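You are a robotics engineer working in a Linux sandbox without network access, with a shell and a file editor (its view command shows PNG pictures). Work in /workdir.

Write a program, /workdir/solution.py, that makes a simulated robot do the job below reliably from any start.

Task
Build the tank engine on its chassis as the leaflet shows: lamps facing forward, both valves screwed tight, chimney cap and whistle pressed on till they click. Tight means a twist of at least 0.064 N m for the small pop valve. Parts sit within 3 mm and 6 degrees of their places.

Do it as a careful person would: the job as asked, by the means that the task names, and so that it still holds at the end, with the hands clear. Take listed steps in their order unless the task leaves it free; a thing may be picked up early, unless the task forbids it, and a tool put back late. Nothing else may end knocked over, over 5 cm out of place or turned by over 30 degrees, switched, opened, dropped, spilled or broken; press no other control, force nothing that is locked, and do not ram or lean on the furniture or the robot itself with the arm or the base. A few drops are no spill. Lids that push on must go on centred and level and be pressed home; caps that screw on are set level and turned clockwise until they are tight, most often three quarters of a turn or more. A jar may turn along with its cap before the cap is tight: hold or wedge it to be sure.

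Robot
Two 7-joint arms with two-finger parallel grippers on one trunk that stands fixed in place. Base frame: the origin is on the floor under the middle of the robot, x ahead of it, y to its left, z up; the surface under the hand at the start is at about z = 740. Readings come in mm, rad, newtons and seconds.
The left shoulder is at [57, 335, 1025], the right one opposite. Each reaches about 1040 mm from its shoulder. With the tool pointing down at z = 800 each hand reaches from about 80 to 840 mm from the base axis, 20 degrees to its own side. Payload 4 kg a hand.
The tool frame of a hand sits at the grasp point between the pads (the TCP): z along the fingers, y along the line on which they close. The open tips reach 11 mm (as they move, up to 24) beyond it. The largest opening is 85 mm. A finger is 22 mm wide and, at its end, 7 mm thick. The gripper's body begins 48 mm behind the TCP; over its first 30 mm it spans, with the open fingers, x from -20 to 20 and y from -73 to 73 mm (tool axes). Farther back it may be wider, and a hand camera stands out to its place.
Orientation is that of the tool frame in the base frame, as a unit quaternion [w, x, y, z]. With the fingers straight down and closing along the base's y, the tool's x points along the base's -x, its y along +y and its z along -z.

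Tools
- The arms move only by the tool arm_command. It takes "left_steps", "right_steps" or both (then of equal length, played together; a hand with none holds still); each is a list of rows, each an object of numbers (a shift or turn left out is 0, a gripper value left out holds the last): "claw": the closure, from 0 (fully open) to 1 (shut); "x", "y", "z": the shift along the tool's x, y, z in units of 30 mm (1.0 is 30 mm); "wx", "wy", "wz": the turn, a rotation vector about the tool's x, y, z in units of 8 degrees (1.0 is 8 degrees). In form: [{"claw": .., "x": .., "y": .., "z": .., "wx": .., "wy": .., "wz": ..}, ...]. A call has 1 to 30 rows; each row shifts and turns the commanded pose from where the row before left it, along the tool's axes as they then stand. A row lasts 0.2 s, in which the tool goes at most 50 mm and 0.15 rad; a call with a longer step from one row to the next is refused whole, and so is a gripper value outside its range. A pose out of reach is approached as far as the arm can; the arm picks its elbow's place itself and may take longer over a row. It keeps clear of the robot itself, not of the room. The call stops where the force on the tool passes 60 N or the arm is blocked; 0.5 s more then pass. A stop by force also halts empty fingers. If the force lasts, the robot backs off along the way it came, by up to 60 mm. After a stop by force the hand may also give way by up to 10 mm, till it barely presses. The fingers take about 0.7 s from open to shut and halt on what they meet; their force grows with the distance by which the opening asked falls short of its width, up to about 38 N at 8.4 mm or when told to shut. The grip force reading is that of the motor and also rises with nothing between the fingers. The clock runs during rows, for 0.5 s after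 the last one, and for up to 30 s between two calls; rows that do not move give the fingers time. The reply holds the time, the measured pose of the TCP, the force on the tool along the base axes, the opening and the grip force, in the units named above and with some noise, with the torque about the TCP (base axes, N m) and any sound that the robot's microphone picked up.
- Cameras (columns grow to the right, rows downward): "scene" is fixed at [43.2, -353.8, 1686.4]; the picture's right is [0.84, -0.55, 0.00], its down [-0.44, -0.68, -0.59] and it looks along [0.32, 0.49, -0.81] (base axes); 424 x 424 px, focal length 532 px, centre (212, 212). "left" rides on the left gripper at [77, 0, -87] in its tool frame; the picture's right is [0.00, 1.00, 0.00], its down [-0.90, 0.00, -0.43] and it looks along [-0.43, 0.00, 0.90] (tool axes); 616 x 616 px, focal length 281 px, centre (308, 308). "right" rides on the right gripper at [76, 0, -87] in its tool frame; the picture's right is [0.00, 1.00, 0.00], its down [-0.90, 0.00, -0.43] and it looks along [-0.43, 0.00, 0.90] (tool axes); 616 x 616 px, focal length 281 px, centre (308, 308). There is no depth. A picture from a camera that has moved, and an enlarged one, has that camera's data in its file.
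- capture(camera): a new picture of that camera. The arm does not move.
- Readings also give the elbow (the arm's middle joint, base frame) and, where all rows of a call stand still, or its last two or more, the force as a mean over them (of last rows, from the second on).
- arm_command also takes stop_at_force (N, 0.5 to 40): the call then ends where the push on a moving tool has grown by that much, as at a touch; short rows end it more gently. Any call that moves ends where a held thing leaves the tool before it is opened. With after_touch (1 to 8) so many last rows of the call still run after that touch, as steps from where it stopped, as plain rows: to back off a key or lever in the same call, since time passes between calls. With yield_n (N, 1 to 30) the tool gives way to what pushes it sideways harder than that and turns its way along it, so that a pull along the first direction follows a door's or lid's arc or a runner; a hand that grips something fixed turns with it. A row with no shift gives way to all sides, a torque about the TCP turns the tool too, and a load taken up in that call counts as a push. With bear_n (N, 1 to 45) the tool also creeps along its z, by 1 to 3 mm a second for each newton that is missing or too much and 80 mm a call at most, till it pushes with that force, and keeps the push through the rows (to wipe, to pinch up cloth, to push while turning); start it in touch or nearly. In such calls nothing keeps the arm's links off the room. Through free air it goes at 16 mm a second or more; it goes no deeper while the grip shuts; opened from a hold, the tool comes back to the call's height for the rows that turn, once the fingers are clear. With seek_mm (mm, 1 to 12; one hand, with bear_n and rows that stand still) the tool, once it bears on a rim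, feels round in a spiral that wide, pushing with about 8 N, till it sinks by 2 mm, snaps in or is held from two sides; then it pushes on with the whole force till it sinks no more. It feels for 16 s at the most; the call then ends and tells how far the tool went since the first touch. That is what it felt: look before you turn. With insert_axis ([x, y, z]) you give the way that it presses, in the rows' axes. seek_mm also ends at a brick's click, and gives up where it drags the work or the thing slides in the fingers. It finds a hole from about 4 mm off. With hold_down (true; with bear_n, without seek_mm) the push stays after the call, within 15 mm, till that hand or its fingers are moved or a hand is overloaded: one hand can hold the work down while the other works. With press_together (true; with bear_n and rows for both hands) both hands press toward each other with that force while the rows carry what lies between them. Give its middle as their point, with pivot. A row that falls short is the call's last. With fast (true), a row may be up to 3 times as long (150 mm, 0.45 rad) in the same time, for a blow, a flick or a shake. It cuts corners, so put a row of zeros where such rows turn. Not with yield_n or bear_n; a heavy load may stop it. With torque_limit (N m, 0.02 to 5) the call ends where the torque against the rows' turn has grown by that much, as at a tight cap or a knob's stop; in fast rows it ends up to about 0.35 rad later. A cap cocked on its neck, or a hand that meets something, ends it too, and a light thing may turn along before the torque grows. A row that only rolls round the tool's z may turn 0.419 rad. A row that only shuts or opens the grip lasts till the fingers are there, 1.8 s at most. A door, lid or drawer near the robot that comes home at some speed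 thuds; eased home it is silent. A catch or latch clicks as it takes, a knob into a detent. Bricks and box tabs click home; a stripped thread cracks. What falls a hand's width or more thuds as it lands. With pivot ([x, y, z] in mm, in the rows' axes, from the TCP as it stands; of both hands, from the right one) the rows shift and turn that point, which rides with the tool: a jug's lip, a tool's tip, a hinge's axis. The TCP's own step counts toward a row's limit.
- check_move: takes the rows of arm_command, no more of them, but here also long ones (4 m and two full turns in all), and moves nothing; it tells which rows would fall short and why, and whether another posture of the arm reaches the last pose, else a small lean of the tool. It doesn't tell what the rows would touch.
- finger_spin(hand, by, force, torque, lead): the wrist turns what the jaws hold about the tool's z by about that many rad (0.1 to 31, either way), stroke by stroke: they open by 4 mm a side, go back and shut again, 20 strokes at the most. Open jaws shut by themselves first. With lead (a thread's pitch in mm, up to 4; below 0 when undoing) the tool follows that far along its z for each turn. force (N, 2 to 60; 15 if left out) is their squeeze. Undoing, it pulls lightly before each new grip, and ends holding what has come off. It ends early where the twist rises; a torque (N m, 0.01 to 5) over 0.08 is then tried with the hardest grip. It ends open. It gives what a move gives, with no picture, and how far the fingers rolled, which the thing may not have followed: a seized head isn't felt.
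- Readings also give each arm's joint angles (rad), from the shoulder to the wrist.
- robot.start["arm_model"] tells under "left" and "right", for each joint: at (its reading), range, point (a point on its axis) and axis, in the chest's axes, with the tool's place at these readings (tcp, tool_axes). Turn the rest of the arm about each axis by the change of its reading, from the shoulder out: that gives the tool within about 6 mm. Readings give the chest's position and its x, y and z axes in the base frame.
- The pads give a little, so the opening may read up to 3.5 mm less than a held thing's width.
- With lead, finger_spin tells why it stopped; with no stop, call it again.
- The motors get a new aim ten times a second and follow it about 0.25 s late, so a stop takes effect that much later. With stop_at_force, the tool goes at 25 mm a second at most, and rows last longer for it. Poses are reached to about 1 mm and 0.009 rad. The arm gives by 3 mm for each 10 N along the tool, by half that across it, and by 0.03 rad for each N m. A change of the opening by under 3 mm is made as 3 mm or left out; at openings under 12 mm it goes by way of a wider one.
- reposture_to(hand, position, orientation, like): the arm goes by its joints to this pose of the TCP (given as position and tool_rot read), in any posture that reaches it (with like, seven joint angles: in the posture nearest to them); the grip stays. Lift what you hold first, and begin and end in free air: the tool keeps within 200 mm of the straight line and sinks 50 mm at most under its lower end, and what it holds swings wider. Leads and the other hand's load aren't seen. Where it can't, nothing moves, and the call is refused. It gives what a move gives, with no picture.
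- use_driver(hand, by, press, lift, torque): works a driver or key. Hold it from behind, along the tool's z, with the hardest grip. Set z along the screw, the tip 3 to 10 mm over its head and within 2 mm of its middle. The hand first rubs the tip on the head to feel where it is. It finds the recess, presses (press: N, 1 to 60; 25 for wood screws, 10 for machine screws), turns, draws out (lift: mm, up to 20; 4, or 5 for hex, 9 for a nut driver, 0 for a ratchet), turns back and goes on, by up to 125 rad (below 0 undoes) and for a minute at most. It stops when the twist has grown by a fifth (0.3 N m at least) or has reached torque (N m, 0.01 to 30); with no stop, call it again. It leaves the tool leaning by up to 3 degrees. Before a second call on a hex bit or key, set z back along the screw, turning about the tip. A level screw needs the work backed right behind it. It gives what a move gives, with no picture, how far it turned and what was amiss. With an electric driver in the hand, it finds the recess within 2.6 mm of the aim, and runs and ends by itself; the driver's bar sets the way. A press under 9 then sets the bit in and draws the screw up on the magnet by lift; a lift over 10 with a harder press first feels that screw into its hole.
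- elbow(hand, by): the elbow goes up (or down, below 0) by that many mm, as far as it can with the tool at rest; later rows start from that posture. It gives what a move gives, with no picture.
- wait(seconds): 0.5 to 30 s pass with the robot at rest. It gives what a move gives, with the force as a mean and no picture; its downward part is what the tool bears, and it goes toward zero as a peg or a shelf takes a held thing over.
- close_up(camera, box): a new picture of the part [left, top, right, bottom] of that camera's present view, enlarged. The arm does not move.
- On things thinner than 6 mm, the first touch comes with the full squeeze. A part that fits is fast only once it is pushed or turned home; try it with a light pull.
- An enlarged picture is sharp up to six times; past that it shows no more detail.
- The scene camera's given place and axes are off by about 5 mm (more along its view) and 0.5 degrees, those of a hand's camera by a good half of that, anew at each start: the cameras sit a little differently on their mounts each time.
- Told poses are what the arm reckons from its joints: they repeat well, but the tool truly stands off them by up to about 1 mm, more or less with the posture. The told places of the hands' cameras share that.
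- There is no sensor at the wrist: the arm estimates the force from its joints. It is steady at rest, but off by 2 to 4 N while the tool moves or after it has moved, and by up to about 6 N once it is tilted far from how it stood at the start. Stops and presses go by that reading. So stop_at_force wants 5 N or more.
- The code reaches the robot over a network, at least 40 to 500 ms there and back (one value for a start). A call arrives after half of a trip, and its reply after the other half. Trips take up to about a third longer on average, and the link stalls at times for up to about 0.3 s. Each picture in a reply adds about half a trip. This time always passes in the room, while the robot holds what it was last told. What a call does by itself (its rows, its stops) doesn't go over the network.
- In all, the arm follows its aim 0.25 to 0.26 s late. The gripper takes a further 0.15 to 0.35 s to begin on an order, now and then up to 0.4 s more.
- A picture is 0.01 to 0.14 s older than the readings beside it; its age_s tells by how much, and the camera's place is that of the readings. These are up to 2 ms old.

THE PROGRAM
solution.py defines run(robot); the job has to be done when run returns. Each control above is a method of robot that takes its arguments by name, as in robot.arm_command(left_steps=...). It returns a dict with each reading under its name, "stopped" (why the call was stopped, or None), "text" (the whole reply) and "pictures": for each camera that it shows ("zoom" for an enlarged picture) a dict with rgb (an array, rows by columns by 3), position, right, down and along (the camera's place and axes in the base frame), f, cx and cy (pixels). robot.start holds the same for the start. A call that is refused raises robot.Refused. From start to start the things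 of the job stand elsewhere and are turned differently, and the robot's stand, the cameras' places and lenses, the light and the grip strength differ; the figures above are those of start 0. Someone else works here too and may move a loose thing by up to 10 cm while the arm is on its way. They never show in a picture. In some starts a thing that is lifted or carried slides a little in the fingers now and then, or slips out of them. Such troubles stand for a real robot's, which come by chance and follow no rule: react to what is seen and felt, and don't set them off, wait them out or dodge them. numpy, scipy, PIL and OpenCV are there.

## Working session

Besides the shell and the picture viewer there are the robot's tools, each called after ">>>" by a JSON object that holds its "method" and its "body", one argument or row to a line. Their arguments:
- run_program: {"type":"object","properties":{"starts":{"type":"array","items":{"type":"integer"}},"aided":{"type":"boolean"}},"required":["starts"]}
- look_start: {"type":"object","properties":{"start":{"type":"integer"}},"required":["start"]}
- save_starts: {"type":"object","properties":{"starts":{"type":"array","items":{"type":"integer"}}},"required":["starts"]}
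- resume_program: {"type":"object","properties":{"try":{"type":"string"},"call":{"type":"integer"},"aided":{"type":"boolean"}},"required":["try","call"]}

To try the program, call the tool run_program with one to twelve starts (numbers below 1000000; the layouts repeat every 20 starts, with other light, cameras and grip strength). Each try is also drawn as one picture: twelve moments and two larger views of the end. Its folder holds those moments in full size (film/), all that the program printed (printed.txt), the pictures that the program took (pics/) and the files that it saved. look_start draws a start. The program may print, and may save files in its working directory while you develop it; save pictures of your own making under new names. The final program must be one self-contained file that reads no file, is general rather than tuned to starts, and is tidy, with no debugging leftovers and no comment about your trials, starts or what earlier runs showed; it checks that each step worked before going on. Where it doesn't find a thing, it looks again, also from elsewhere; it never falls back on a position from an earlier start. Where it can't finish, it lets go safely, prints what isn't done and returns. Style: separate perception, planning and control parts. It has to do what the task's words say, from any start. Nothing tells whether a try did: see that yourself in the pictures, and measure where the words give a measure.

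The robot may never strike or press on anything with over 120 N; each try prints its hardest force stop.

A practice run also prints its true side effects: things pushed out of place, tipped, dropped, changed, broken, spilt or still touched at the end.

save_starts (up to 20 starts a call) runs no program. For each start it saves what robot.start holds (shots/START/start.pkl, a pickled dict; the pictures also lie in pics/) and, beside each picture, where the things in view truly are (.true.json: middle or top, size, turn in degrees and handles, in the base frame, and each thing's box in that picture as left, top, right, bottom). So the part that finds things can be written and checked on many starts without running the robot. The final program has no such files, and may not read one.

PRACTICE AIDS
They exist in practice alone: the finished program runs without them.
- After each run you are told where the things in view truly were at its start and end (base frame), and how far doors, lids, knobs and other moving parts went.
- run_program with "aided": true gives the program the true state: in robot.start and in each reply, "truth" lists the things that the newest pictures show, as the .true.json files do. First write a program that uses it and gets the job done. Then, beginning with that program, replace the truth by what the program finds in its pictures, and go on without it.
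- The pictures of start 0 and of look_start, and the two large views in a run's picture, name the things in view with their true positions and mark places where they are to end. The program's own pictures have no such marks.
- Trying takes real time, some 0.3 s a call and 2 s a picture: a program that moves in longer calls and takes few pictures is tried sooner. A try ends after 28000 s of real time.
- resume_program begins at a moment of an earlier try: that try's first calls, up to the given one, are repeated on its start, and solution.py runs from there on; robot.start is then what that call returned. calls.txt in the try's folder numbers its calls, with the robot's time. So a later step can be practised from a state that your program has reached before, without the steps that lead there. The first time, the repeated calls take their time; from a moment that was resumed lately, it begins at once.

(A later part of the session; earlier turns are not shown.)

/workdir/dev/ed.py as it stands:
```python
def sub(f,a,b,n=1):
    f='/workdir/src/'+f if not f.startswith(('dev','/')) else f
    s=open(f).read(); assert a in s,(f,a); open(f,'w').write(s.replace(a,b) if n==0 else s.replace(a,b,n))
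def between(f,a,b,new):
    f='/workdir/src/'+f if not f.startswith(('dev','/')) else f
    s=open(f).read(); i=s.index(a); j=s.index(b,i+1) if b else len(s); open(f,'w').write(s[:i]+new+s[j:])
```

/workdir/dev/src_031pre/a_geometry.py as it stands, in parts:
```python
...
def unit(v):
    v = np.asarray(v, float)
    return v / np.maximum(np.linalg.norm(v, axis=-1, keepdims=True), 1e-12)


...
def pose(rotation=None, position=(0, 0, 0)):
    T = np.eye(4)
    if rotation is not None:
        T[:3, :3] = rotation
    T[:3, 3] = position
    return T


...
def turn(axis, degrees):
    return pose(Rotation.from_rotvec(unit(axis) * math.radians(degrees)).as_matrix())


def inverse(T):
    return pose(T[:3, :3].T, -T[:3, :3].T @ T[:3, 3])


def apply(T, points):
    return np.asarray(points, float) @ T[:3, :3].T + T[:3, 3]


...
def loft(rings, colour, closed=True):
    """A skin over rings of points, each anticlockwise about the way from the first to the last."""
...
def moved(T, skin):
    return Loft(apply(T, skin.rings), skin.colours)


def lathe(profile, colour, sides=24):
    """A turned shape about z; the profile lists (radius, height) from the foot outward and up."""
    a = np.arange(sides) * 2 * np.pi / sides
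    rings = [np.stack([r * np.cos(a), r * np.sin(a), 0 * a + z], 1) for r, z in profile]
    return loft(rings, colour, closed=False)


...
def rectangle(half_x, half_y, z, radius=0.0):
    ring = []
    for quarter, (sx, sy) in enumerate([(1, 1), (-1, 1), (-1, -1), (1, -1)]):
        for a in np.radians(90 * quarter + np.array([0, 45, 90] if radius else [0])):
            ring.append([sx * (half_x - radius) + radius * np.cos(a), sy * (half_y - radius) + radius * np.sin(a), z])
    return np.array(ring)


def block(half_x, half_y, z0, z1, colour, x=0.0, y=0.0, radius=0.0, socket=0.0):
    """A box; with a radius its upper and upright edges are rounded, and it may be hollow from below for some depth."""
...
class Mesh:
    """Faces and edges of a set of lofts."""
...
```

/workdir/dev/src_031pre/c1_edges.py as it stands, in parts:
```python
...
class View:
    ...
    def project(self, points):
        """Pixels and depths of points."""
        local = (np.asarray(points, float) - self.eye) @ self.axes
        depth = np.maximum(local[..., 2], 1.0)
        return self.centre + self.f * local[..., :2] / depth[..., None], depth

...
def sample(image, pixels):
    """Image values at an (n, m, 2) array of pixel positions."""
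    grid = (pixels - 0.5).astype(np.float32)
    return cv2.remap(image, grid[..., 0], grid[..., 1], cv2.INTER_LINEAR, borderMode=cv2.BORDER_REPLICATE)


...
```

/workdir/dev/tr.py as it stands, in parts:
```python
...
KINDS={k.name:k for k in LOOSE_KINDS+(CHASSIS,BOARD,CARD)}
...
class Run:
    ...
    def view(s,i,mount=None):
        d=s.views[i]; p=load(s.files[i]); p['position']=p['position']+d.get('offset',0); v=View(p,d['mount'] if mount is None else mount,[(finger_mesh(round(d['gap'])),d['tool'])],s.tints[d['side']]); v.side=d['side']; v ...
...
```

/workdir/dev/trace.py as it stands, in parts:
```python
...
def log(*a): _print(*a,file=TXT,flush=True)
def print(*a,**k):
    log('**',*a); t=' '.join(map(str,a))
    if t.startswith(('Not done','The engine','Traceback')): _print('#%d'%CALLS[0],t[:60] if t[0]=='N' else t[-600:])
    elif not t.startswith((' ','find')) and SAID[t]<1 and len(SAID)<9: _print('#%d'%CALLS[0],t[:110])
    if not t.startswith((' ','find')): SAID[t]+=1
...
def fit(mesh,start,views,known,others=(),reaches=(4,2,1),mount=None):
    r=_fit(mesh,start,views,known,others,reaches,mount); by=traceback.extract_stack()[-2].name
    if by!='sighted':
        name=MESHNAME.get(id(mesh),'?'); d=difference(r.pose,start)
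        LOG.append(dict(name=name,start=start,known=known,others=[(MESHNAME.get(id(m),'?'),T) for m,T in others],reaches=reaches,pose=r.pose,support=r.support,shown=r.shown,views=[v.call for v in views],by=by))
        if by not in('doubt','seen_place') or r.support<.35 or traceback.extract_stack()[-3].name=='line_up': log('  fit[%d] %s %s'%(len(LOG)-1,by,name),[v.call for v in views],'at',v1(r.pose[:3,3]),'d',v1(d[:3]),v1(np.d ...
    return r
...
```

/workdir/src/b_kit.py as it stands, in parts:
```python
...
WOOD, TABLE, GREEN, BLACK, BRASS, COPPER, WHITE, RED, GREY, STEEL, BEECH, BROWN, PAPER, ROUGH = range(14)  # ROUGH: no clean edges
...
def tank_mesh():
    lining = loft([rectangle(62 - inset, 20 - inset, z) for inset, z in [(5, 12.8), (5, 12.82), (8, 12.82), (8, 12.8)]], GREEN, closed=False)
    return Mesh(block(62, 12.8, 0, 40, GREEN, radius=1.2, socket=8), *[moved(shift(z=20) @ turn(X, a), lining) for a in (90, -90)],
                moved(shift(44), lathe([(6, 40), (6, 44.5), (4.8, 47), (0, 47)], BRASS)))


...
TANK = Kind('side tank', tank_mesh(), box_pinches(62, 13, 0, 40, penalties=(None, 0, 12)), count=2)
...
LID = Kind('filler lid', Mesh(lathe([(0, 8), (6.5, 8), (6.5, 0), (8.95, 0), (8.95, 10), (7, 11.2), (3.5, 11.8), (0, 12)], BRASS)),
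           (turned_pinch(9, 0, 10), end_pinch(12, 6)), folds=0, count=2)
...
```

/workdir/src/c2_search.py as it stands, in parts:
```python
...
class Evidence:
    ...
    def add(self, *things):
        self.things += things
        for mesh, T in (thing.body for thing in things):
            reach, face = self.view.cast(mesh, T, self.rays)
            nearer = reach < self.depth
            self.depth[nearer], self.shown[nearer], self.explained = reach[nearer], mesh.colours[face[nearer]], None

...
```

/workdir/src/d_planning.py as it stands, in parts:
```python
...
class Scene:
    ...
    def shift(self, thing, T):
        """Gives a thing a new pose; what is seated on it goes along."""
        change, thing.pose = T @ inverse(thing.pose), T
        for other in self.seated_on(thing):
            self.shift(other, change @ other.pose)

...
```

```bash
cd /workdir && sed -n 1,250p src/f_job.py
```

```text
# ======================================================================================
# The job
# ======================================================================================

SNUG = 0.09         # the twist in N m at which spinning a valve down ends
CLICK_FORCE, DRAG_FORCE = 40.0, 10.0
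STAGE_TRIES = 24


def corners_of(thing):
    return apply(thing.pose, thing.kind.mesh.corners)


class Scout:
    """Takes the cameras round and keeps the scene up to date."""

    def __init__(self, rig):
        self.rig, self.scene = rig, rig.scene
        self.rounds = 0
        self.followed = Counter()       # how many leads to each kind have been looked at closely
        self.unsure = []        # spots that need a new look

    def view(self, spot, half, distance=300.0, slant=0.0, headings=range(0, 360, 30)):
        """A view of what is within `half` of the spot, from the easiest heading, as a list of one, or of none if no arm gets there."""
        tools = np.array([viewpoint(spot, heading, slant, distance) for heading in headings])
        tools[:, 2, 3] += self.scene.heights(margin=2).lift_for(hand_points(FULL_GAP), tools, 20)
        arm = self.rig.take_up(tools, FULL_GAP)
        return [arm.look(half and spot + rectangle(half, half, 0, half), 0)] if arm else []

    def circle(self, spot, half, distance):
        """Views of a spot from three sides, other ones each time."""
        self.rounds += 1
        return [view for k in range(3) for view in
                self.view(spot, half, distance, -22, 43 * self.rounds + 120 * k + np.array([0, -20, 20, -40, 40]))]

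    def close_views(self, thing):
        return self.circle(thing.middle, thing.kind.mesh.radius + 35, 185 + 1.3 * thing.kind.mesh.radius)

    def sweep(self, zone, slant):
        """Views that cover a zone (x0, y0, x1, y1) and overlap by half."""
        xs, ys = (np.linspace(low + 100, high - 100, math.ceil((high - low - 200) / step) + 1)
                  for low, high, step in zip(zone[:2], zone[2:], (195, 135)))
        return [view for k, y in enumerate(ys) for x in xs[::(-1) ** k]
                for view in self.view(np.array([x, y, BOARD_TOP]), 140, slant=slant)]

    def find_bench(self):
        """Finds the board, the chassis on it and the leaflet behind, and calibrates the cameras."""
        scene, views, leaflet = self.scene, [], None
        for spots in ([(450, 450), (450, 200), (450, -50)], [(350, -300), (560, 50), (560, 350), (350, 600)]):
            for spot in spots:
                views += self.view(np.array([*spot, TABLE_TOP]), None, 430, headings=(60, 90, 120, 240, 270, 300))
            scene.board = find_sheet(BOARD, views, (), (480, 120), (200, 330))
            if scene.board:
                centre = scene.board.pose[:2, 3]
                find_things(scene, views, [] if scene.things else [CHASSIS], np.concatenate([centre - (100, 220), centre + (100, 220)]), bar=0.65)
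                leaflet = find_sheet(CARD, views, scene.bodies(), centre + (240, 0), (77, 220))
                if leaflet and scene.things:
                    break
        if not scene.things:
            raise Setback('the chassis was not found')
        scene.chassis = scene.things[0]
        scene.things += [leaflet] if leaflet else []
        for k, arm in enumerate(sorted(self.rig.arms.values(), key=lambda arm: arm.parked)):
            self.calibrate(arm, k == 0)
            for view in views:
                if view.tints is arm.camera.tints:
                    view.set_mount(arm.mount)
        scene.board.pose = fit_sheet(BOARD, scene.board.pose, views, scene.bodies()).pose

    def calibrate(self, arm, first):
        """Finds how the camera sits on the hand from four views of the chassis. The second arm adopts the first one's frame."""
        chassis, views, front = self.scene.chassis, [], (110, 0, FOOTPLATE)
        spot = apply(chassis.pose, front)
        tools = np.array([tool_pose(spot + Z * 75, yaw) for yaw in range(0, 360, 10)])
        rolls = arm_shape(arm.side, tools)[2]
        self.rig.claim(arm)
        for k, roll in enumerate(np.copysign(1, arm.roll) * np.array([135, 45, -45, -135])):
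            with contextlib.suppress(OutOfReach):
                self.rig.travel(arm, raised(tools[np.argmin(abs(rolls - roll))], 70 * (k % 2)), FULL_GAP)
                views.append(arm.look(spot + rectangle(70, 70, 0, 70), 0))
        if len(views) > 1:
            level = shift(*chassis.pose[:2, 3], BOARD_TOP) @ turn(Z, yaw_of(chassis.pose))
            known = looseness(level, (6, 6, 0.4), (0.15, 0.15, 2))
            seen = fit(CHASSIS.mesh, level, views, known, (), (9, 7, 5, 3, 2, 1.2), mount=np.eye(4)).pose
            if first:
                chassis.pose = seen
            arm.offset, arm.mount = apply(chassis.pose, front) - apply(seen, front), views[0].mount
            arm.aim = shift(*arm.offset) @ arm.aim

    def search(self, views, zone, tumbled):
        """Looks in the views for what is missing, and follows the leads with close views."""
        scene, followed = self.scene, []
        scene.settle()
        self.doubt(views)
        for lead in find_things(scene, views, scene.missing(), zone, tumbled):
            kind, spot = lead.thing.kind, lead.thing.middle
            before = [np.linalg.norm(other.middle - spot) for other in followed if other.kind is kind]
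            if kind in scene.missing() and len(before) < 3 and min(before, default=np.inf) > 25:
                followed.append(lead.thing)
                bar = max(0.72 - 0.03 * self.followed[kind], 0.62)
                find_things(scene, self.close_views(lead.thing), [kind], square(spot, 20 + kind.mesh.radius), tumbled, bar)
                self.followed[kind] += 1

    def survey(self, needed):
        """Sweeps the board, then again from other sides and further out, until none of the needed kinds is missing."""
        scene = self.scene
        for margin, slant in [(28, 0), (28, -20), (120, 12)]:
            half = BOARD.mesh.high[:2] + margin
            zone = np.concatenate([scene.board.pose[:2, 3] - half, scene.board.pose[:2, 3] + half])
            self.search(self.sweep(zone, slant), zone, slant != 0 or any(thing.lost for thing in scene.things))
            if not set(needed) & set(scene.missing()):
                break

    def doubt(self, views):
        """Marks as lost the things that the views should show but do not, and the parts that have left their seats.

        A part that sits right vouches for the one under it, which it may hide.
        """
        scene = self.scene
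        evidence = [Evidence(view, scene.known()) for view in views]
        for thing in sorted(scene.known(scene.board), key=lambda thing: -thing.pose[2, 3]):
            inside = [item for item in evidence if item.view.within(item.view.project(thing.middle)[0], 15)]
            if thing.seat:
                if not scene.seated_on(thing):
                    self.audit(thing, inside)
            elif inside and thing.kind is not CARD and not thing.lost:
                known = looseness(thing.pose, 1.2, 1.5, pivot=thing.middle)
                found = fit(thing.kind.mesh, thing.pose, [item.view for item in inside], known, scene.bodies(thing), (2.5, 1.5))
                if found.shown > 60 and presence(thing.kind, found, inside) < (0.8 if 35 < thing.kind.mesh.radius < 150 else 0.58):
                    scene.lose(thing)

    def recheck(self, spot):
        """Looks round a spot and finds anew whatever is no longer where it was."""
        self.search(self.circle(np.array([*spot[:2], BOARD_TOP + 20]), 160, 330), square(spot, 150), True)

    def examine(self, thing):
        """Makes out from close views which way up and round a fallen part lies."""
        scene, kind = self.scene, thing.kind
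        evidence = [Evidence(view, scene.known(thing)) for view in self.close_views(thing)]
        thing.fallen = False
        if evidence:
            sighting = closest_reading(sighted(kind, thing.pose, evidence, scene), evidence, scene)
            thing.pose = sighting.thing.pose if sighting.merit > 0.55 else thing.pose

    def confirm(self, thing, views, again=False):
        """Measures a loose thing closely, or makes sure again that it has not moved. It is lost if the views should show it and do not."""
        scene, kind = self.scene, thing.kind
        if sum(len(expected_edges(view, *thing.body, scene.bodies(thing)).points) for view in views) < 60:
            return
        evidence = [Evidence(view, scene.known(thing)) for view in views]
        sighting = sighted(kind, thing.pose, evidence, scene, rough=False)
        if not again or sighting.merit < 0.85:
            sighting = max(sighting, sighted(kind, thing.pose, evidence, scene), key=lambda rival: rival.merit + 0.05 * (rival is sighting))
            sighting = best_reading(sighting, evidence, scene, 0.06)
        if sighting.merit < 0.6 or sighting.merit < 1 and any(rival.merit > sighting.merit + 0.25 for rival in nearby(thing, evidence, scene)):
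            scene.lose(thing)
            raise Setback(f'the {kind.name} is not where it was', thing.middle)
        T = sighting.thing.pose
        known = lying_loose(kind, T, 1.5, levelled(kind, T, scene) is not None)
        thing.pose = fit(kind.mesh, T, views, known, scene.bodies(thing), (1.5, 1)).pose

    def gauge(self, arm, view):
        """Measures how the held thing sits in the fingers.

        One picture tells little about distance. So the thing keeps its expected height, unless it is seen to have slid or swung.
        """
        load, tool = arm.load, arm.tool
        kind, held, others, pads = load.thing.kind, tool @ load.expected, self.scene.bodies(load.thing), apply(tool, [0, 0, 15])

        def fitted(T, shifts, swings, reaches):
            known = looseness(T, shifts, 1e3, pivot=pads) + looseness(T, (1e3, 0.4, 1e3), (0.7, swings, 0.7), tool[:3, :3], pads)
            return fit(kind.mesh, T, [view], with_symmetry(kind, T, known), others, reaches)

        best = still = fitted(held, (0.4, 0.4, 0.15), 2.5, (3, 2, 1))
        shifted = np.linalg.norm(apply(still.pose @ inverse(held), pads) - pads) > 1.6
        if shifted or still.support < 0.55:
            for drop, angle in itertools.product((0, 6), (0, -14, 14)):
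                found = fitted(shift(*pads - Z * drop) @ turn(tool[:3, 1], angle) @ shift(*-pads) @ held, (1, 1, 3), 5, (6, 3, 2, 1))
                margin = 0.04 if best is not still else -0.03 if shifted else 0.1
                best = found if found.support > best.support + margin and found.shown > 0.6 * still.shown else best
        load.thing.pose, load.pose = best.pose, inverse(tool) @ best.pose
        load.expected = load.expected if best is still else load.pose

    def seen_place(self, seat, views):
        """Where the views show a seat to be, and whether its part is gone. The scene follows an engine that has slid."""
        scene, base = self.scene, self.scene.holder(seat.on)
        known = looseness(base.pose, (2, 2, 0.2), (0.1, 0.1, 0.4), pivot=scene.place_of(seat)[:3, 3])
        found = fit(base.kind.mesh, base.pose, views, with_symmetry(base.kind, base.pose, known), scene.bodies(base), (3, 2, 1))
        slid = (apply(found.pose, seat.at) - apply(base.pose, seat.at)) * [1, 1, 0]
        if found.shown > 100 and found.support > 0.45 and np.linalg.norm(slid) > 1.5:
            scene.shift(scene.chassis, shift(*slid - unit(slid)) @ scene.chassis.pose)
        return found.pose @ shift(*seat.at), found.shown > 80 and found.support < 0.22

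    def line_up(self, arm, seat):
        """Measures the held part and its place in one picture; gives the tool pose at which the two meet."""
        thing, place = arm.load.thing, self.scene.place_of(seat)
        thing.pose = arm.tool @ arm.load.pose
        view = arm.look(np.concatenate([corners_of(thing), apply(place, thing.kind.mesh.corners * [1, 1, 0])]), 20)
        self.gauge(arm, view)
        place, gone = self.seen_place(seat, [view])
        if gone:
            raise Setback(f'the {seat.on} is not as it should be', place[:3, 3])
        return nearest_match(thing.kind, thing.pose, place) @ inverse(arm.load.pose)

    def measure(self, thing, views, place):
        """Fits a part that stands on or over its place on the engine."""
        kind, fits = thing.kind, []
        for angle in (0, 30) if kind is VALVE else (0,):
            T = nearest_match(kind, thing.pose, place) @ turn(Z, angle)
            known = looseness(T, (1, 1, 3), (2, 2, 20 if kind is VALVE else 3), pivot=apply(T, kind.mesh.middle))
            fits.append(fit(kind.mesh, T, views, with_symmetry(kind, T, known), self.scene.bodies(thing), (4, 2.5, 1.5)))
        return max(fits, key=lambda found: found.support)

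    def astray(self, thing, evidence):
        """Whether the pictures show enough of a part's seat to tell that it is not on it."""
        views, seat = [item.view for item in evidence], thing.seat
        place = self.seen_place(seat, views)[0]
        found = self.measure(thing, views, raised(place, 0 if thing.fast else 2))
        place = raised(place, 0 if thing.fast else np.clip(found.pose[2, 3] - place[2, 3], 0, seat.drop or 2))
        return found.shown > 60 and (presence(thing.kind, found, evidence) < 0.6 or not is_at(thing.kind, found.pose, place, 4, 5.5))

    def audit(self, thing, evidence):
        """Makes sure that a part sits on its seat. Where the pictures speak against it, close views decide."""
        scene = self.scene
        if evidence and self.astray(thing, evidence):
            if self.astray(thing, [Evidence(view, scene.known()) for view in self.close_views(thing)]):
                print(f'The {thing.seat.name} is not on its seat.')
                scene.lose(thing)
                self.unsure.append(thing.middle)

    def verify(self, arm, thing):
        self.audit(thing, [Evidence(arm.look(corners_of(thing), 25), self.scene.known())])

    def inspect(self):
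        """Looks the engine over from all sides."""
        for x in (110, -100):
            self.doubt(self.circle(apply(self.scene.chassis.pose, (x, 0, FOOTPLATE + 40)), 125, 300))


class Builder:
    """Works through the leaflet."""

    def __init__(self, robot):
        self.scene = Scene()
        self.rig = Rig(robot, self.scene)
        self.scout = Scout(self.rig)
        self.surveyed = self.inspected = False
```

```bash
cd /workdir && sed -n 250,490p src/f_job.py; cat /tmp/t2.py; cat /tmp/t3.py
```

```text
    def take(self, arm, move):
        """Looks at a loose part from just above, lowers the fingers round it, looks again and grips it."""
        rig, thing, planned = self.rig, move.thing, move.thing.pose
        grip, gap, name = inverse(planned) @ move.take.tool, opening(move.width, move.take.play), thing.kind.name
        rig.travel(arm, rig.above(arm, move.take.tool, 45, gap), gap)
        self.scout.confirm(thing, [arm.look(corners_of(thing), 20)])
        if not is_at(thing.kind, thing.pose, planned, 4, 7):
            raise Setback(f'the {name} lies otherwise than it seemed')
        planned = nearest_match(thing.kind, planned, thing.pose)
        if arm.sink(planned @ grip) and arm.tool[2, 3] > (planned @ grip)[2, 3] + 1.5:
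            raise Setback(f'the fingers met something on their way to the {name}', thing.middle)
        self.scout.confirm(thing, [arm.look(corners_of(thing), 20)], again=True)
        if not is_at(thing.kind, thing.pose, planned, 3, 5):
            raise Setback(f'the {name} has moved', thing.middle)
        offset = difference(inverse(arm.tool) @ nearest_match(thing.kind, planned, thing.pose) @ grip, np.eye(4))
        arm.set_gap(move.width - SQUEEZE)
        if not -5.5 < arm.gap - move.width < 2.5:
            arm.set_gap(gap)
            raise Setback(f'the fingers did not close on the {name}', thing.middle)
        held = nudged(np.eye(4), offset * [1, 0, 1, 0, 1, 0]) @ inverse(grip)
        arm.load = Load(thing, held, held, move.width, thing.pose)

    def release(self, arm, play):
        load, arm.load = arm.load, None
        arm.set_gap(opening(load.width, play))
        self.rig.withdraw(arm)

    def set_down(self, arm, target, play):
        """Lowers the held part at a free place until it touches, and lets go."""
        thing = arm.load.thing
        self.rig.carry(arm, self.rig.above(arm, target @ inverse(arm.load.pose), 15))
        thing.pose = arm.tool @ arm.load.pose
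        self.scout.gauge(arm, arm.look(corners_of(thing)))
        goal = nearest_match(thing.kind, thing.pose, target) @ inverse(arm.load.pose)
        arm.sink(raised(goal, 4), 9, 7)
        thing.pose = arm.tool @ arm.load.pose
        thing.fallen |= overturned(thing.kind, arm.load.source)
        self.release(arm, play)
        if levelled(thing.kind, thing.pose, self.scene, 10) is None:
            self.scene.lose(thing)
            self.scout.unsure.append(thing.middle)

    def drag(self, thing, tools, way):
        """Sets the shut fingertips on a part that cannot be gripped where it lies, and draws it away."""
        thing.stopovers += 1
        arm = self.rig.take_up([raised(tool, 20) for tool in tools], 0)
        if arm and arm.lower(26, slack=14):
            arm.bear(DRAG_FORCE, way)
            thing.pose = shift(*way) @ thing.pose
        self.scene.lose(thing)
        self.scout.unsure.append(thing.middle)

    def insert(self, arm, seat, goal):
        """Lowers the held part into its seat and tells whether it has gone in.

        Where it meets the rim, it tries a little nearer and farther as the camera sees it, which is where the eye errs most.
        """
        allowed = seat.depth - 1.7 if seat.joint == 'screw' else min(max(3.5, seat.drop + 1.2), seat.depth - 2)
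        slack = 5 + (seat.depth + 2 if seat.joint == 'screw' else allowed)
        away, gap = unit(goal[:3, :3] @ (20 * Z - CAMERA_SPOT) * [1, 1, 0]), arm.gap
        if seat.berth:
            arm.sink(shift(*seat.berth * self.scene.chassis.pose[:3, 0]) @ raised(goal, seat.depth + 9))
        for step in (0, -1.2, 1.2):
            arm.sink(shift(*step * away + Z * (seat.depth + 3)) @ goal, seat.depth + 8, slack)
            short = arm.tool[2, 3] - goal[2, 3]
            print('  PUT', seat.name, (arm.tool[:3, 3] - goal[:3, 3]).round(1))
            if short < allowed:
                return True
            if short > seat.depth + 4 or abs(arm.gap - gap) > 1:
                break
            away *= np.copysign(1, short - seat.depth + 0.5) if step == 0 else 1
            arm.move([raised(arm.aim, seat.depth + 13 - short)])
        return False

    def put(self, arm, seat, move):
        """Lines the held part up with its seat, lowers it until it is felt to be in, and lets go."""
        rig, thing, goal = self.rig, arm.load.thing, move.leave.tool
        for _ in range(3):
            for _ in range(3):
                rig.carry(arm, rig.above(arm, goal, seat.depth + HOVER))
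                planned, goal = goal, self.scout.line_up(arm, seat)
                if clearance(move.target.others, raised(goal, seat.drop), move.width, opening(move.width, move.leave.play)) < -1.5:
                    raise Setback(f'the {thing.kind.name} has shifted in the fingers')
                if close(goal, planned, 5, 4):
                    break
            if self.insert(arm, seat, goal):
                self.scene.put(thing, seat)
                self.release(arm, move.leave.play)
                return self.scout.verify(arm, thing)
        thing.fallen = True
        raise Setback(f'the {seat.name} does not go into its place', goal[:3, 3])

    def over(self, thing, height, gap):
        """Brings a hand over a part on the engine, its fingers across the engine and their tips so high over the seat."""
        place = self.scene.place_of(thing.seat)
        spot, yaw = place[:3, 3] + Z * (height + finger_tip(gap)), yaw_of(self.scene.chassis.pose)
        arm = self.rig.take_up([tool_pose(spot, yaw + angle) for angle in (0, 180)], gap)
        if not arm:
            raise Setback(f'no arm gets to the {thing.seat.name}')
        return arm

    def sight(self, arm, thing):
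        """The pose of a part on the engine that is under the hand."""
        found = self.scout.measure(thing, [arm.look(corners_of(thing), 15)], thing.pose)
        if found.support < 0.35:
            self.scene.lose(thing)
            raise Setback(f'the {thing.kind.name} is not on its seat', thing.middle)
        return found.pose

    def tighten(self, thing):
        """Spins a valve down onto its seat, then turns it with the hardest grip until it stays behind the hand."""
        arm, floor = self.over(thing, 55, opening(VALVE_FLATS, 5)), self.scene.place_of(thing.seat)[2, 3]
        thing.pose = self.sight(arm, thing)
        height = floor + 13.5 + finger_tip(VALVE_FLATS)
        if arm.sink(tool_pose([*thing.pose[:2, 3], height], yaw_of(arm.aim @ DOWN))):
            raise Setback('the fingers met something on their way to the valve', thing.middle)
        for _ in range(5):
            seated = arm.spin(31, SNUG, 1.0)
            grip = tool_pose([*thing.pose[:2, 3], height], yaw_of(arm.aim @ DOWN))
            arm.move([grip @ turn(Z, angle) for angle in np.linspace(0, np.clip(arm.roll, -120, 0) - arm.roll, 4)])
            thing.pose = self.sight(arm, thing)
            print('  SPIN', seated, round(thing.pose[2, 3] - floor, 1))
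            if seated and thing.pose[2, 3] < floor + 2.2:
                break
        else:
            self.scene.lose(thing)
            raise Setback('the valve does not go down', thing.middle)
        yaw = yaw_of(arm.aim @ DOWN)
        arm.move([tool_pose([*thing.pose[:2, 3], height], yaw + (yaw_of(thing.pose) - yaw) % 60 - 30)])
        arm.set_gap(VALVE_FLATS - SQUEEZE)
        lags = []
        while len(lags) < 16 and not thing.fast:
            thing.pose = self.sight(arm, thing)
            lags.append(yaw_of(thing.pose) - yaw_of(arm.tool @ DOWN))
            thing.fast = (lags[-1] - lags[0] + 30) % 60 - 30 > 2.5
            if not thing.fast:
                arm.send([arm.aim @ turn(Z, 3.5)])
        print('  LAGS', ((np.array(lags) - lags[0] + 30) % 60 - 30).round(1), arm.gap)
        arm.set_gap(opening(VALVE_FLATS, 5))
        self.rig.withdraw(arm)

    def press(self, thing):
        """Presses a part home with the shut fingertips."""
        crown, link = CROWNS[thing.kind], self.rig.link
        arm = self.over(thing, crown + 48, 45)
        thing.pose = self.sight(arm, thing)
        arm.set_gap(0)
        home, clicks = self.scene.place_of(thing.seat)[2, 3] + crown + finger_tip(0), link.clicks
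        arm.sink(pose(arm.aim[:3, :3], [*thing.pose[:2, 3], home + 8]), 13, 10)
        short = arm.bear(CLICK_FORCE) - home
        thing.presses += abs(short) < 2.8
        thing.fast = abs(short) < 2.8 and (link.clicks > clicks or thing.presses > 1)
        print('  PRESS', thing.fast, link.clicks - clicks, round(short, 1))
        arm.set_gap(45)
        self.scout.verify(arm, thing)

    def advance(self, seat):
        """Takes one step toward having a part fast on this seat."""
        scene, rig, self.inspected = self.scene, self.rig, False
        if scene.holder(seat.name):
            return (self.tighten if seat.joint == 'screw' else self.press)(scene.holder(seat.name))
        if scene.chassis.lost or not scene.loose(seat.kind):
            return self.scout.survey([CHASSIS, seat.kind])
        for thing in scene.loose(seat.kind):
            if thing.fallen:
                self.scout.examine(thing)
        move = next_move(scene, seat)
        if not move:
            thing.fallen = True
            raise Setback(f'no grip is free for the {seat.name}', thing.middle)
        if isinstance(move, Drag):
            return self.drag(*move)
        arm = rig.arms[move.side]
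        rig.claim(arm)
        rig.rehearse(arm, move.take.tool, move.leave.tool)
        stopover = move.leave.tool @ inverse(move.take.tool) @ move.thing.pose
        self.take(arm, move)
        if np.allclose(move.target.pose, raised(scene.place_of(seat), seat.drop)):
            return self.put(arm, seat, move)
        move.thing.stopovers += 1
        self.set_down(arm, stopover, move.leave.play)

    def put_back(self):
        for arm in self.rig.arms.values():
            if arm.load:
                self.set_down(arm, arm.load.source, PLAY)

    def undone(self):
        return [seat for seat in LEAFLET if not (self.scene.holder(seat.name) and self.scene.holder(seat.name).fast)]

    def step(self):
        """Does what is due next."""
        scout = self.scout
        self.put_back()
        if not self.scene.chassis:
            scout.find_bench()
        elif not self.surveyed:
            self.surveyed = True
            scout.survey(LOOSE_KINDS)
        elif scout.unsure:
            scout.recheck(scout.unsure.pop())
        elif self.undone():
            self.advance(self.undone()[0])
        else:
            scout.inspect()
            self.inspected = True

    def build(self):
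        """Goes on until the engine is built and looked over, or until one stage has used up its tries."""
        tries = Counter()
        while self.undone() or not self.inspected:
            stage = self.undone()[0].name if self.undone() else 'last look'
            tries[stage] += 1
            if tries[stage] > (STAGE_TRIES if self.scene.chassis else 3):
                break
            try:
                self.step()
            except Setback as setback:
                print(f'{stage}: {setback}')
                self.scout.unsure += [] if setback.spot is None else [setback.spot]

    def leave(self):
        """Lets go of anything still held and takes the hands away."""
        with contextlib.suppress(Setback):
            self.put_back()
        for arm in self.rig.arms.values():
            with contextlib.suppress(Setback):
                self.rig.park(arm)


def run(robot):
    builder = Builder(robot)
    try:
        builder.build()
    finally:
        builder.leave()
    undone = ', '.join(seat.name for seat in builder.undone())
    print(f'Not done: {undone}.' if undone else 'The engine is built.')
exec(open('/workdir/dev/tr.py').read())
old=Mesh(block(62, 12.8, 0, 40, GREEN, radius=1.2, socket=8),moved(shift(44), lathe([(6, 40), (6, 44.5), (4.8, 47), (0, 47)], BRASS)))
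r=Run('031_start103'); sc=r.scene(0); t=sc.loose(TANK)[0]
for vs in ((0,1,2),(6,7,8),(12,13,14),(18,19,20)):
    ev=[Evidence(r.view(i),sc.known(t)) for i in vs]
    s=closest_reading(sighted(TANK,t.pose,ev,sc),ev,sc); print(s.thing,s.thing.pose[2,:3],np.round(s[1:],2),corners_of(s.thing)[:,2].min())
res={}
for name in ('028_start21','028_start22','028_start23','028_start55','028_start54'):
    r=Run(name)
    for l in r.log:
        if l['name']!='side tank' or not l['views']: continue
        vs=[r.view(i) for i in l['views']]; oth=[(KINDS[n].mesh,T) for n,T in l['others']]
        a,b=(fit(m,l['start'],vs,l['known'],oth,l['reaches']) for m in (old,TANK.mesh))
        d=inverse(a.pose)@b.pose; res.setdefault(l['by'],[]).append([a.support,b.support,*d[:3,3],*np.degrees(rotation_vector(d[:3,:3]))])
for k,v in res.items(): v=np.array(v); print(k,len(v),'mean',v.mean(0),'min',v[:,:2].min(0),'max|d|',abs(v[:,2:]).max(0))
exec(open('/workdir/dev/tr.py').read())
old=Mesh(block(62, 12.8, 0, 40, GREEN, radius=1.2, socket=8),moved(shift(44), lathe([(6, 40), (6, 44.5), (4.8, 47), (0, 47)], BRASS)))
res=[]
for name in ('028_start21','028_start22','028_start23','028_start55','028_start54'):
    r=Run(name)
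    for l in r.log:
        if l['name']!='side tank' or not l['views'] or l['by']!='seen_place': continue
        vs=[r.view(i) for i in l['views']]; oth=[(KINDS[n].mesh,T) for n,T in l['others']]
        a,b=(fit(m,l['start'],vs,l['known'],oth,l['reaches']) for m in (old,TANK.mesh))
        d=inverse(a.pose)@b.pose; res.append((abs(apply(d,(44,0,40))[1]),name,l['views'],a,b,vs[0],oth))
res.sort(key=lambda x:-x[0]); ims=[]
for d,name,v,a,b,view,oth in res[:8]: print(round(d,2),name,v,np.round(a[1:],2),np.round(b[1:],2))
for d,name,v,a,b,view,oth in res[:3]: ims.append(np.vstack([draw(view,[(old,a.pose)],others=oth,size=450,gain=1.5),draw(view,[(TANK.mesh,b.pose)],others=oth,size=450,gain=1.5)]))
cv2.imwrite('view/a.png',np.hstack(ims)[...,::-1])
```

```bash
cd /workdir && cat > /tmp/t4.py <<'EOF'
exec(open('/workdir/dev/tr.py').read())
def tm(y,i0,i1,half=12.8):
    lining = loft([rectangle(62 - inset, 20 - inset, z) for inset, z in [(i0, half), (i0, y), (i1, y), (i1, half)]], GREEN, closed=False)
    return Mesh(block(62, half, 0, 40, GREEN, radius=1.2, socket=8), *[moved(shift(z=20) @ turn(X, a), lining) for a in (90, -90)],
                moved(shift(44), lathe([(6, 40), (6, 44.5), (4.8, 47), (0, 47)], BRASS)))
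old=Mesh(block(62, 12.8, 0, 40, GREEN, radius=1.2, socket=8),moved(shift(44), lathe([(6, 40), (6, 44.5), (4.8, 47), (0, 47)], BRASS)))
cases=[]
for name in ('028_start21','028_start22','028_start23'):
    r=Run(name)
    for l in r.log:
        if l['name']!='side tank' or not l['views'] or l['by'] not in ('seen_place','measure','gauge'): continue
        vs=[r.view(i) for i in l['views']]; oth=[(KINDS[n].mesh,T) for n,T in l['others']]
        cases.append((l,vs,oth,fit(old,l['start'],vs,l['known'],oth,l['reaches'])))
print(len(cases))
for y,i0,i1 in [(12.82,5,8),(13.1,5,8),(13.4,5,8),(13.1,4.5,7.5),(13.1,5,7),(13.1,4,7),(13.1,5.5,7.5),(13.1,4.5,6.5),(13.1,4,6)]:
    m=tm(y,i0,i1); res={}
    for l,vs,oth,a in cases:
        b=fit(m,l['start'],vs,l['known'],oth,l['reaches']); d=inverse(a.pose)@b.pose
        res.setdefault(l['by'],[]).append([a.support,b.support,*(apply(d,(44,0,40))-(44,0,40))])
    print(y,i0,i1,{k:(np.array(v).mean(0)[:2].round(2).tolist(),np.sqrt((np.array(v)[:,2:]**2).mean(0)).round(2).tolist()) for k,v in res.items()})
EOF
time python /tmp/t4.py
```

```text
26
12.82 5 8 {'measure': ([0.76, 0.75], [0.02, 0.01, 0.04]), 'seen_place': ([0.68, 0.6], [0.15, 0.63, 0.07])}
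13.1 5 8 {'measure': ([0.76, 0.76], [0.03, 0.02, 0.05]), 'seen_place': ([0.68, 0.59], [0.16, 0.66, 0.06])}
13.4 5 8 {'measure': ([0.76, 0.76], [0.09, 0.02, 0.33]), 'seen_place': ([0.68, 0.63], [0.16, 0.73, 0.08])}
13.1 4.5 7.5 {'measure': ([0.76, 0.77], [0.03, 0.02, 0.07]), 'seen_place': ([0.68, 0.61], [0.16, 0.66, 0.05])}
13.1 5 7 {'measure': ([0.76, 0.76], [0.04, 0.02, 0.04]), 'seen_place': ([0.68, 0.6], [0.16, 0.71, 0.06])}
13.1 4 7 {'measure': ([0.76, 0.77], [0.03, 0.02, 0.06]), 'seen_place': ([0.68, 0.6], [0.15, 0.66, 0.05])}
13.1 5.5 7.5 {'measure': ([0.76, 0.76], [0.03, 0.02, 0.06]), 'seen_place': ([0.68, 0.64], [0.16, 0.7, 0.06])}
13.1 4.5 6.5 {'measure': ([0.76, 0.77], [0.03, 0.02, 0.06]), 'seen_place': ([0.68, 0.6], [0.17, 0.71, 0.07])}
13.1 4 6 {'measure': ([0.76, 0.77], [0.03, 0.02, 0.07]), 'seen_place': ([0.68, 0.6], [0.16, 0.74, 0.06])}
real	0m18.872s
user	0m24.919s
sys	0m0.247s
```

```bash
cd /workdir && cat > /tmp/t5.py <<'EOF'
exec(open('/workdir/dev/tr.py').read())
old=Mesh(block(62, 12.8, 0, 40, GREEN, radius=1.2, socket=8),moved(shift(44), lathe([(6, 40), (6, 44.5), (4.8, 47), (0, 47)], BRASS)))
rows=[]
for name in ['028_start%d'%k for k in (21,22,23,24,50,54,55,56)]:
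    r=Run(name)
    for i,l in enumerate(r.log):
        if l['name']!='side tank' or len(l['views'])!=1 or l['by']!='seen_place': continue
        n=r.log[i+1] if i+1<len(r.log) else None
        vs=[r.view(i) for i in l['views']]; oth=[(KINDS[n_].mesh,T) for n_,T in l['others']]
        a,b=(fit(m,l['start'],vs,l['known'],oth,l['reaches']) for m in (old,TANK.mesh))
        s=apply(inverse(l['start']),apply(a.pose,(44,0,40)))-(44,0,40), apply(inverse(l['start']),apply(b.pose,(44,0,40)))-(44,0,40)
        if n and n['name']=='filler lid' and n['by']=='measure':
            lid=fit(LID.mesh,n['start'],vs,n['known'],[(KINDS[n_].mesh,T) for n_,T in n['others']],n['reaches'])
            print(name,'after',[ (apply(inverse(f.pose),lid.pose[:3,3])-(44,0,40)).round(1) for f in (a,b)],round(a.support,2),round(b.support,2))
        else: print(name,'before',s[0].round(1),s[1].round(1),round(a.support,2),round(b.support,2))
EOF
time python /tmp/t5.py
```

```text
028_start21 before [ 0.5 -0.7 -0. ] [0.4 0.4 0. ] 0.65 0.49
028_start21 after [array([ 0.6, -1.9,  2.3]), array([-0. ,  0.3,  2.2])] 0.56 0.5
028_start21 before [ 0.7 -1.7 -0. ] [ 0.7 -1.7 -0. ] 0.77 0.78
028_start21 after [array([ 0.1,  0.2, -0.5]), array([ 0.1,  0.2, -0.5])] 0.8 0.8
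028_start22 before [-0.2 -0.  -0.1] [-0.3  0.6  0.1] 0.69 0.52
028_start22 before [-0.4 -0.2 -0.1] [-0.4 -0.  -0. ] 0.76 0.62
028_start22 before [-0.2  0.  -0. ] [-0.3  0.4  0. ] 0.7 0.53
028_start22 after [array([0.4, 0.3, 0.3]), array([ 0.5, -0.2,  0.3])] 0.7 0.51
028_start22 before [-0.5 -0.1 -0. ] [-0.6 -0.1 -0. ] 0.81 0.81
028_start22 after [array([-0.2, -0.1,  0.7]), array([-0.2, -0.2,  0.7])] 0.8 0.76
028_start23 before [ 0.3 -0.1  0. ] [0.2 0.8 0. ] 0.65 0.51
028_start23 after [array([-0.2, -0.6,  1. ]), array([-0. , -0.8,  1. ])] 0.45 0.53
028_start23 before [-0.1 -0.5 -0. ] [-0.1 -0.5 -0. ] 0.75 0.75
028_start23 after [array([ 0.4,  0. , -0.7]), array([ 0.4, -0. , -0.7])] 0.75 0.75
028_start24 before [ 0.1 -0.7 -0. ] [ 0.1 -0.1 -0. ] 0.67 0.4
028_start24 after [array([ 0.7, -2.4,  3. ]), array([0.1, 0.2, 3. ])] 0.47 0.47
028_start24 before [ 0.3 -1.6 -0. ] [ 0.2 -1.6 -0. ] 0.79 0.8
028_start24 after [array([ 0.4,  0. , -0.1]), array([ 0.4, -0. , -0.1])] 0.79 0.79
028_start50 before [ 0.7  0.1 -0.1] [0.6 0.9 0. ] 0.65 0.4
028_start50 after [array([-0.2, -0. ,  0.8]), array([-0.1, -1. ,  0.8])] 0.67 0.49
028_start50 before [-0.5  0.7 -0. ] [-0.4  0.7 -0. ] 0.78 0.78
028_start50 after [array([ 0.2, -0.3, -0.5]), array([ 0.2, -0.3, -0.5])] 0.85 0.85
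028_start50 after [array([ 0.8, -0.7, -1.8]), array([ 0.8, -0.7, -1.8])] 0.77 0.77
028_start50 after [array([ 0.2, -0.2, -0.2]), array([ 0. , -0.4, -0.1])] 0.69 0.6
028_start50 after [array([ 0.8, -0.1, -2.5]), array([ 0.8, -0.2, -2.5])] 0.68 0.51
028_start54 before [-0.4  0.2 -0.1] [-0.5  0.8  0. ] 0.65 0.4
028_start54 after [array([-0.4,  0.2,  0.7]), array([-0.3, -0.9,  0.6])] 0.63 0.44
028_start54 before [-0.   0.4 -0. ] [-0.   0.5 -0. ] 0.78 0.78
028_start54 after [array([ 0. , -0. ,  0.1]), array([ 0. , -0. ,  0.1])] 0.8 0.8
028_start55 before [ 0.2 -0.3 -0.1] [ 0.   0.6 -0. ] 0.67 0.51
028_start55 after [array([0.3, 0.6, 0. ]), array([ 0.5, -0.4, -0. ])] 0.64 0.5
028_start55 before [-0.5  0.1 -0. ] [-0.5  0.1 -0. ] 0.81 0.81
028_start55 after [array([ 0.4, -0. , -0.9]), array([ 0.4,  0. , -0.9])] 0.77 0.77
028_start55 after [array([-0.3,  0.2,  1.3]), array([-0.2,  0.2,  1.3])] 0.85 0.85
028_start56 before [-0.5 -0.2 -0.1] [-0.6  0.3  0. ] 0.68 0.45
028_start56 after [array([0.3, 0. , 0.3]), array([ 0.5, -1. ,  0.2])] 0.6 0.45
028_start56 before [-1.   0.1 -0. ] [-0.9  0.2 -0. ] 0.76 0.76
028_start56 after [array([ 0.2, -0.2, -0.7]), array([ 0.2, -0.2, -0.7])] 0.82 0.82
real	0m5.180s
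user	0m5.428s
sys	0m0.163s
```

```bash
cd /workdir && cat > /tmp/t6.py <<'EOF'
exec(open('/workdir/dev/tr.py').read())
old=Mesh(block(62, 12.8, 0, 40, GREEN, radius=1.2, socket=8),moved(shift(44), lathe([(6, 40), (6, 44.5), (4.8, 47), (0, 47)], BRASS)))
out=[]
for name in ['028_start%d'%k for k in (21,22,23,24,50,54)]:
    r=Run(name)
    for i,l in enumerate(r.log):
        if l['name']!='side tank' or len(l['views'])!=1 or l['by'] not in('confirm','sighted','measure','seen_place'): continue
        v=r.view(l['views'][0]); oth=[(KINDS[n_].mesh,T) for n_,T in l['others']]
        T=fit(old,l['start'],[v],l['known'],oth,l['reaches']).pose
        eye=apply(inverse(T),v.eye); c=abs(unit(eye-(0,np.sign(eye[1])*13,20))[1])
        out.append((c*v.f/np.linalg.norm(eye),c,name,l['views'][0],l['by'],v,T,np.sign(eye[1])))
out.sort(key=lambda x:-x[0]); ims=[]; seen=set()
for s,c,name,i,by,v,T,sg in out:
    if (name,i) in seen: continue
    seen.add((name,i))
    if len(ims)>=4: break
    print(round(s,2),round(c,2),name,i,by)
    xs,zs=np.meshgrid(np.arange(-66,66,0.125),np.arange(44,-4,-0.125))
    P=apply(T,np.stack([xs,0*xs+sg*12.8,zs],-1)); px=v.project(P)[0]
    im=np.clip(sample(v.rgb,px).astype(float)*1.8,0,255).astype(np.uint8)
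    for z in (0,5,8,32,35,40): im[int((44-z)*8),::12]=(255,0,255)
    for x in (-62,-57,-54,54,57,62): im[::12,int((x+66)*8)]=(255,0,255)
    ims.append(im)
cv2.imwrite('view/a.png',np.vstack(ims)[...,::-1])
EOF
time python /tmp/t6.py
```

```text
3.21 0.45 028_start22 77 seen_place
2.81 0.54 028_start22 71 seen_place
2.81 0.41 028_start22 73 seen_place
2.59 0.49 028_start22 70 seen_place
real	0m4.638s
user	0m4.582s
sys	0m0.365s
```

View /workdir/view/a.png

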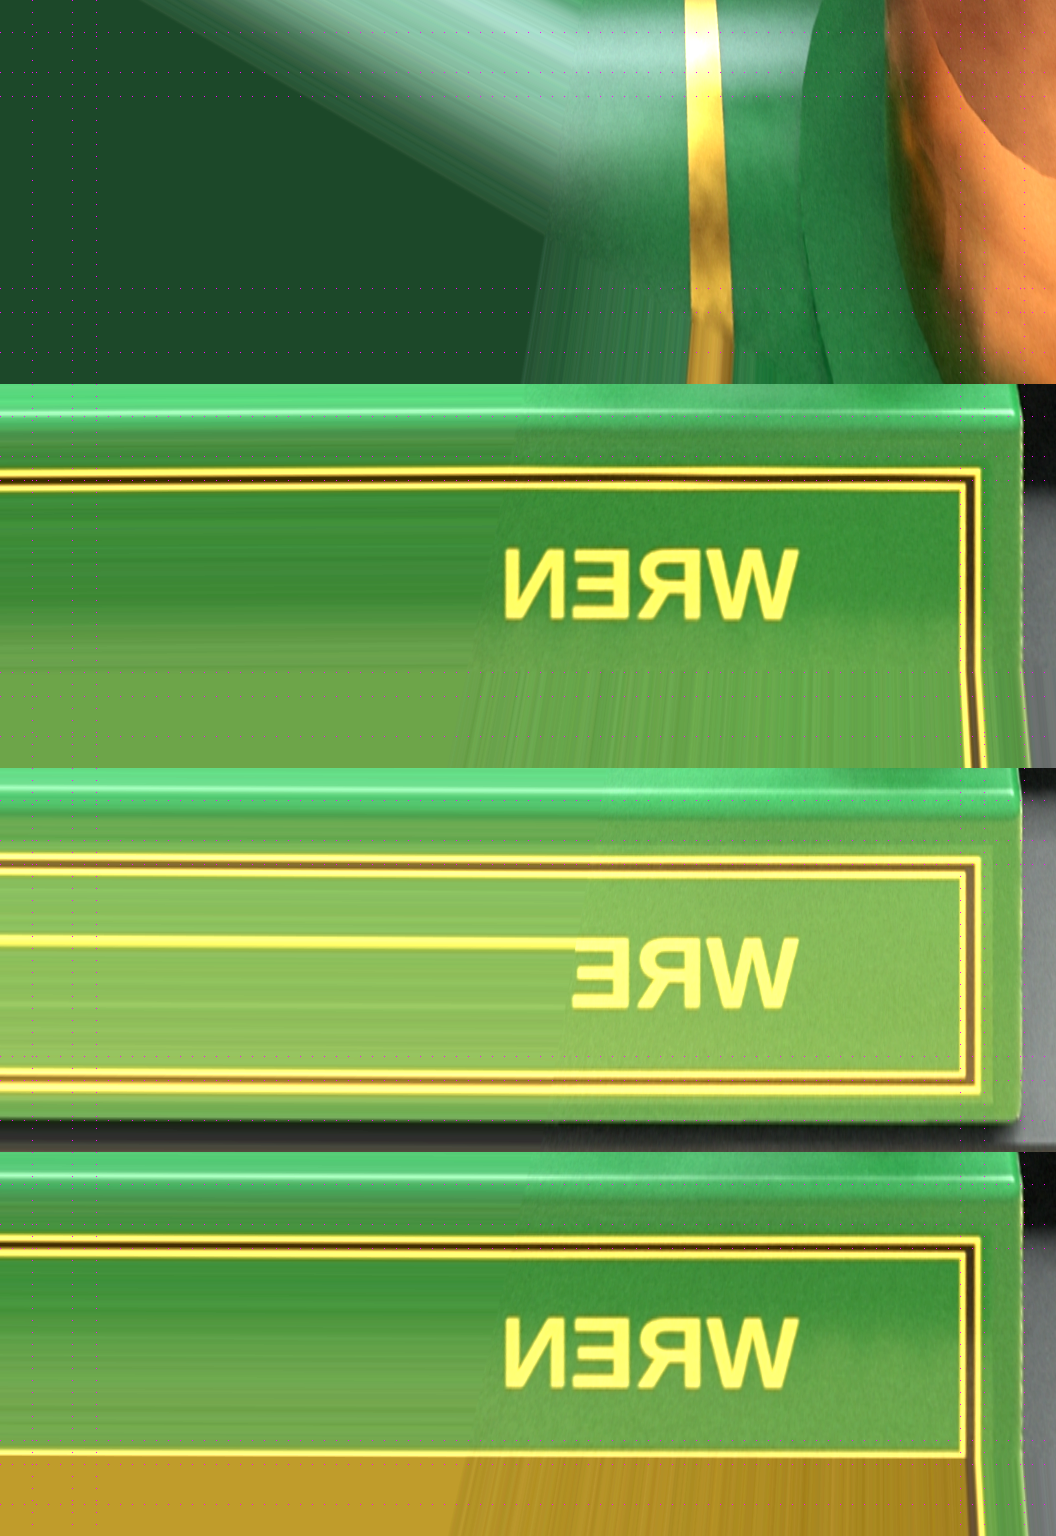

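```bash
cd /workdir && python - <<'EOF'
exec(open('dev/ed.py').read())
sub('b_kit.py','[(5, 12.8), (5, 12.82), (8, 12.82), (8, 12.8)]','[(5.2, 13.48), (5.2, 13.5), (8.1, 13.5), (8.1, 13.48)]')
EOF
python dev/build.py dev/trace.py; python /tmp/t5.py | grep -v '0.7[5-9] 0.7\|0.8[0-9]* 0.8'; python /tmp/t2.py
```

```text
028_start21 before [ 0.5 -0.7 -0. ] [ 0.5 -0.6 -0. ] 0.65 0.56
028_start21 after [array([ 0.6, -1.9,  2.3]), array([-0.1,  1.4,  2.3])] 0.56 0.6
028_start22 before [-0.2 -0.  -0.1] [-0.3  0.  -0.1] 0.69 0.7
028_start22 before [-0.2  0.  -0. ] [-0.3  0.1 -0. ] 0.7 0.68
028_start22 after [array([0.4, 0.3, 0.3]), array([0.4, 0.2, 0.3])] 0.7 0.72
028_start22 after [array([-0.2, -0.1,  0.7]), array([-0.2, -0.2,  0.7])] 0.8 0.79
028_start23 before [ 0.3 -0.1  0. ] [ 0.3 -0.   0. ] 0.65 0.65
028_start23 after [array([-0.2, -0.6,  1. ]), array([-0.1, -0.3,  1. ])] 0.45 0.44
028_start24 before [ 0.1 -0.7 -0. ] [ 0.1 -0.7 -0. ] 0.67 0.59
028_start24 after [array([ 0.7, -2.4,  3. ]), array([0. , 0.8, 3. ])] 0.47 0.58
028_start24 after [array([ 0.4,  0. , -0.1]), array([ 0.4, -0. , -0.1])] 0.79 0.8
028_start50 before [ 0.7  0.1 -0.1] [ 0.6  0.2 -0. ] 0.65 0.56
028_start50 after [array([-0.2, -0. ,  0.8]), array([-0.2, -0.1,  0.8])] 0.67 0.62
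028_start50 after [array([ 0.2, -0.2, -0.2]), array([ 0.3, -0. , -0.3])] 0.69 0.62
028_start50 after [array([ 0.8, -0.1, -2.5]), array([ 0.8,  0.1, -2.6])] 0.68 0.52
028_start54 before [-0.4  0.2 -0.1] [-0.5  0.2 -0.1] 0.65 0.53
028_start54 after [array([-0.4,  0.2,  0.7]), array([-0.3,  0.1,  0.7])] 0.63 0.59
028_start54 after [array([ 0. , -0. ,  0.1]), array([ 0. , -0.1,  0.1])] 0.8 0.79
028_start55 before [ 0.2 -0.3 -0.1] [ 0.1 -0.2 -0. ] 0.67 0.67
028_start55 after [array([0.3, 0.6, 0. ]), array([ 0.4,  0.4, -0. ])] 0.64 0.65
028_start56 before [-0.5 -0.2 -0.1] [-0.5 -0.1 -0. ] 0.68 0.59
028_start56 after [array([0.3, 0. , 0.3]), array([ 0.4, -0.1,  0.2])] 0.6 0.6
side tank[386. 433. 767.] [-0.    0.87 -0.5 ] [0.62 0.8  0.96] 748.4353590212686
side tank[386. 433. 768.] [-0.    0.86 -0.51] [0.55 0.84 0.97] 749.0775548011698
side tank[386. 433. 768.] [ 0.01  0.86 -0.51] [0.57 0.84 0.96] 748.6190586262699
side tank[386. 433. 768.] [ 0.    0.87 -0.5 ] [0.59 0.79 0.97] 749.0734322880073
confirm 20 mean [ 0.72  0.66 -0.08  0.01 -0.18  0.01  0.01  0.  ] min [0.65 0.55] max|d| [0.34 0.1  0.31 0.05 0.07 0.02]
fitted 10 mean [ 0.66  0.64  0.02  0.02 -0.02  0.01  0.01 -0.01] min [0.6 0.6] max|d| [0.09 0.17 0.06 0.18 0.11 0.03]
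measure 11 mean [ 0.74  0.72 -0.05 -0.01 -0.43 -0.06  0.   -0.01] min [0.61 0.58] max|d| [0.43 0.24 0.7  0.56 0.36 0.08]
seen_place 33 mean [ 0.7   0.67  0.01 -0.07  0.   -0.01 -0.   -0.  ] min [0.45 0.44] max|d| [0.69 3.28 0.23 0.08 0.07 0.37]
```

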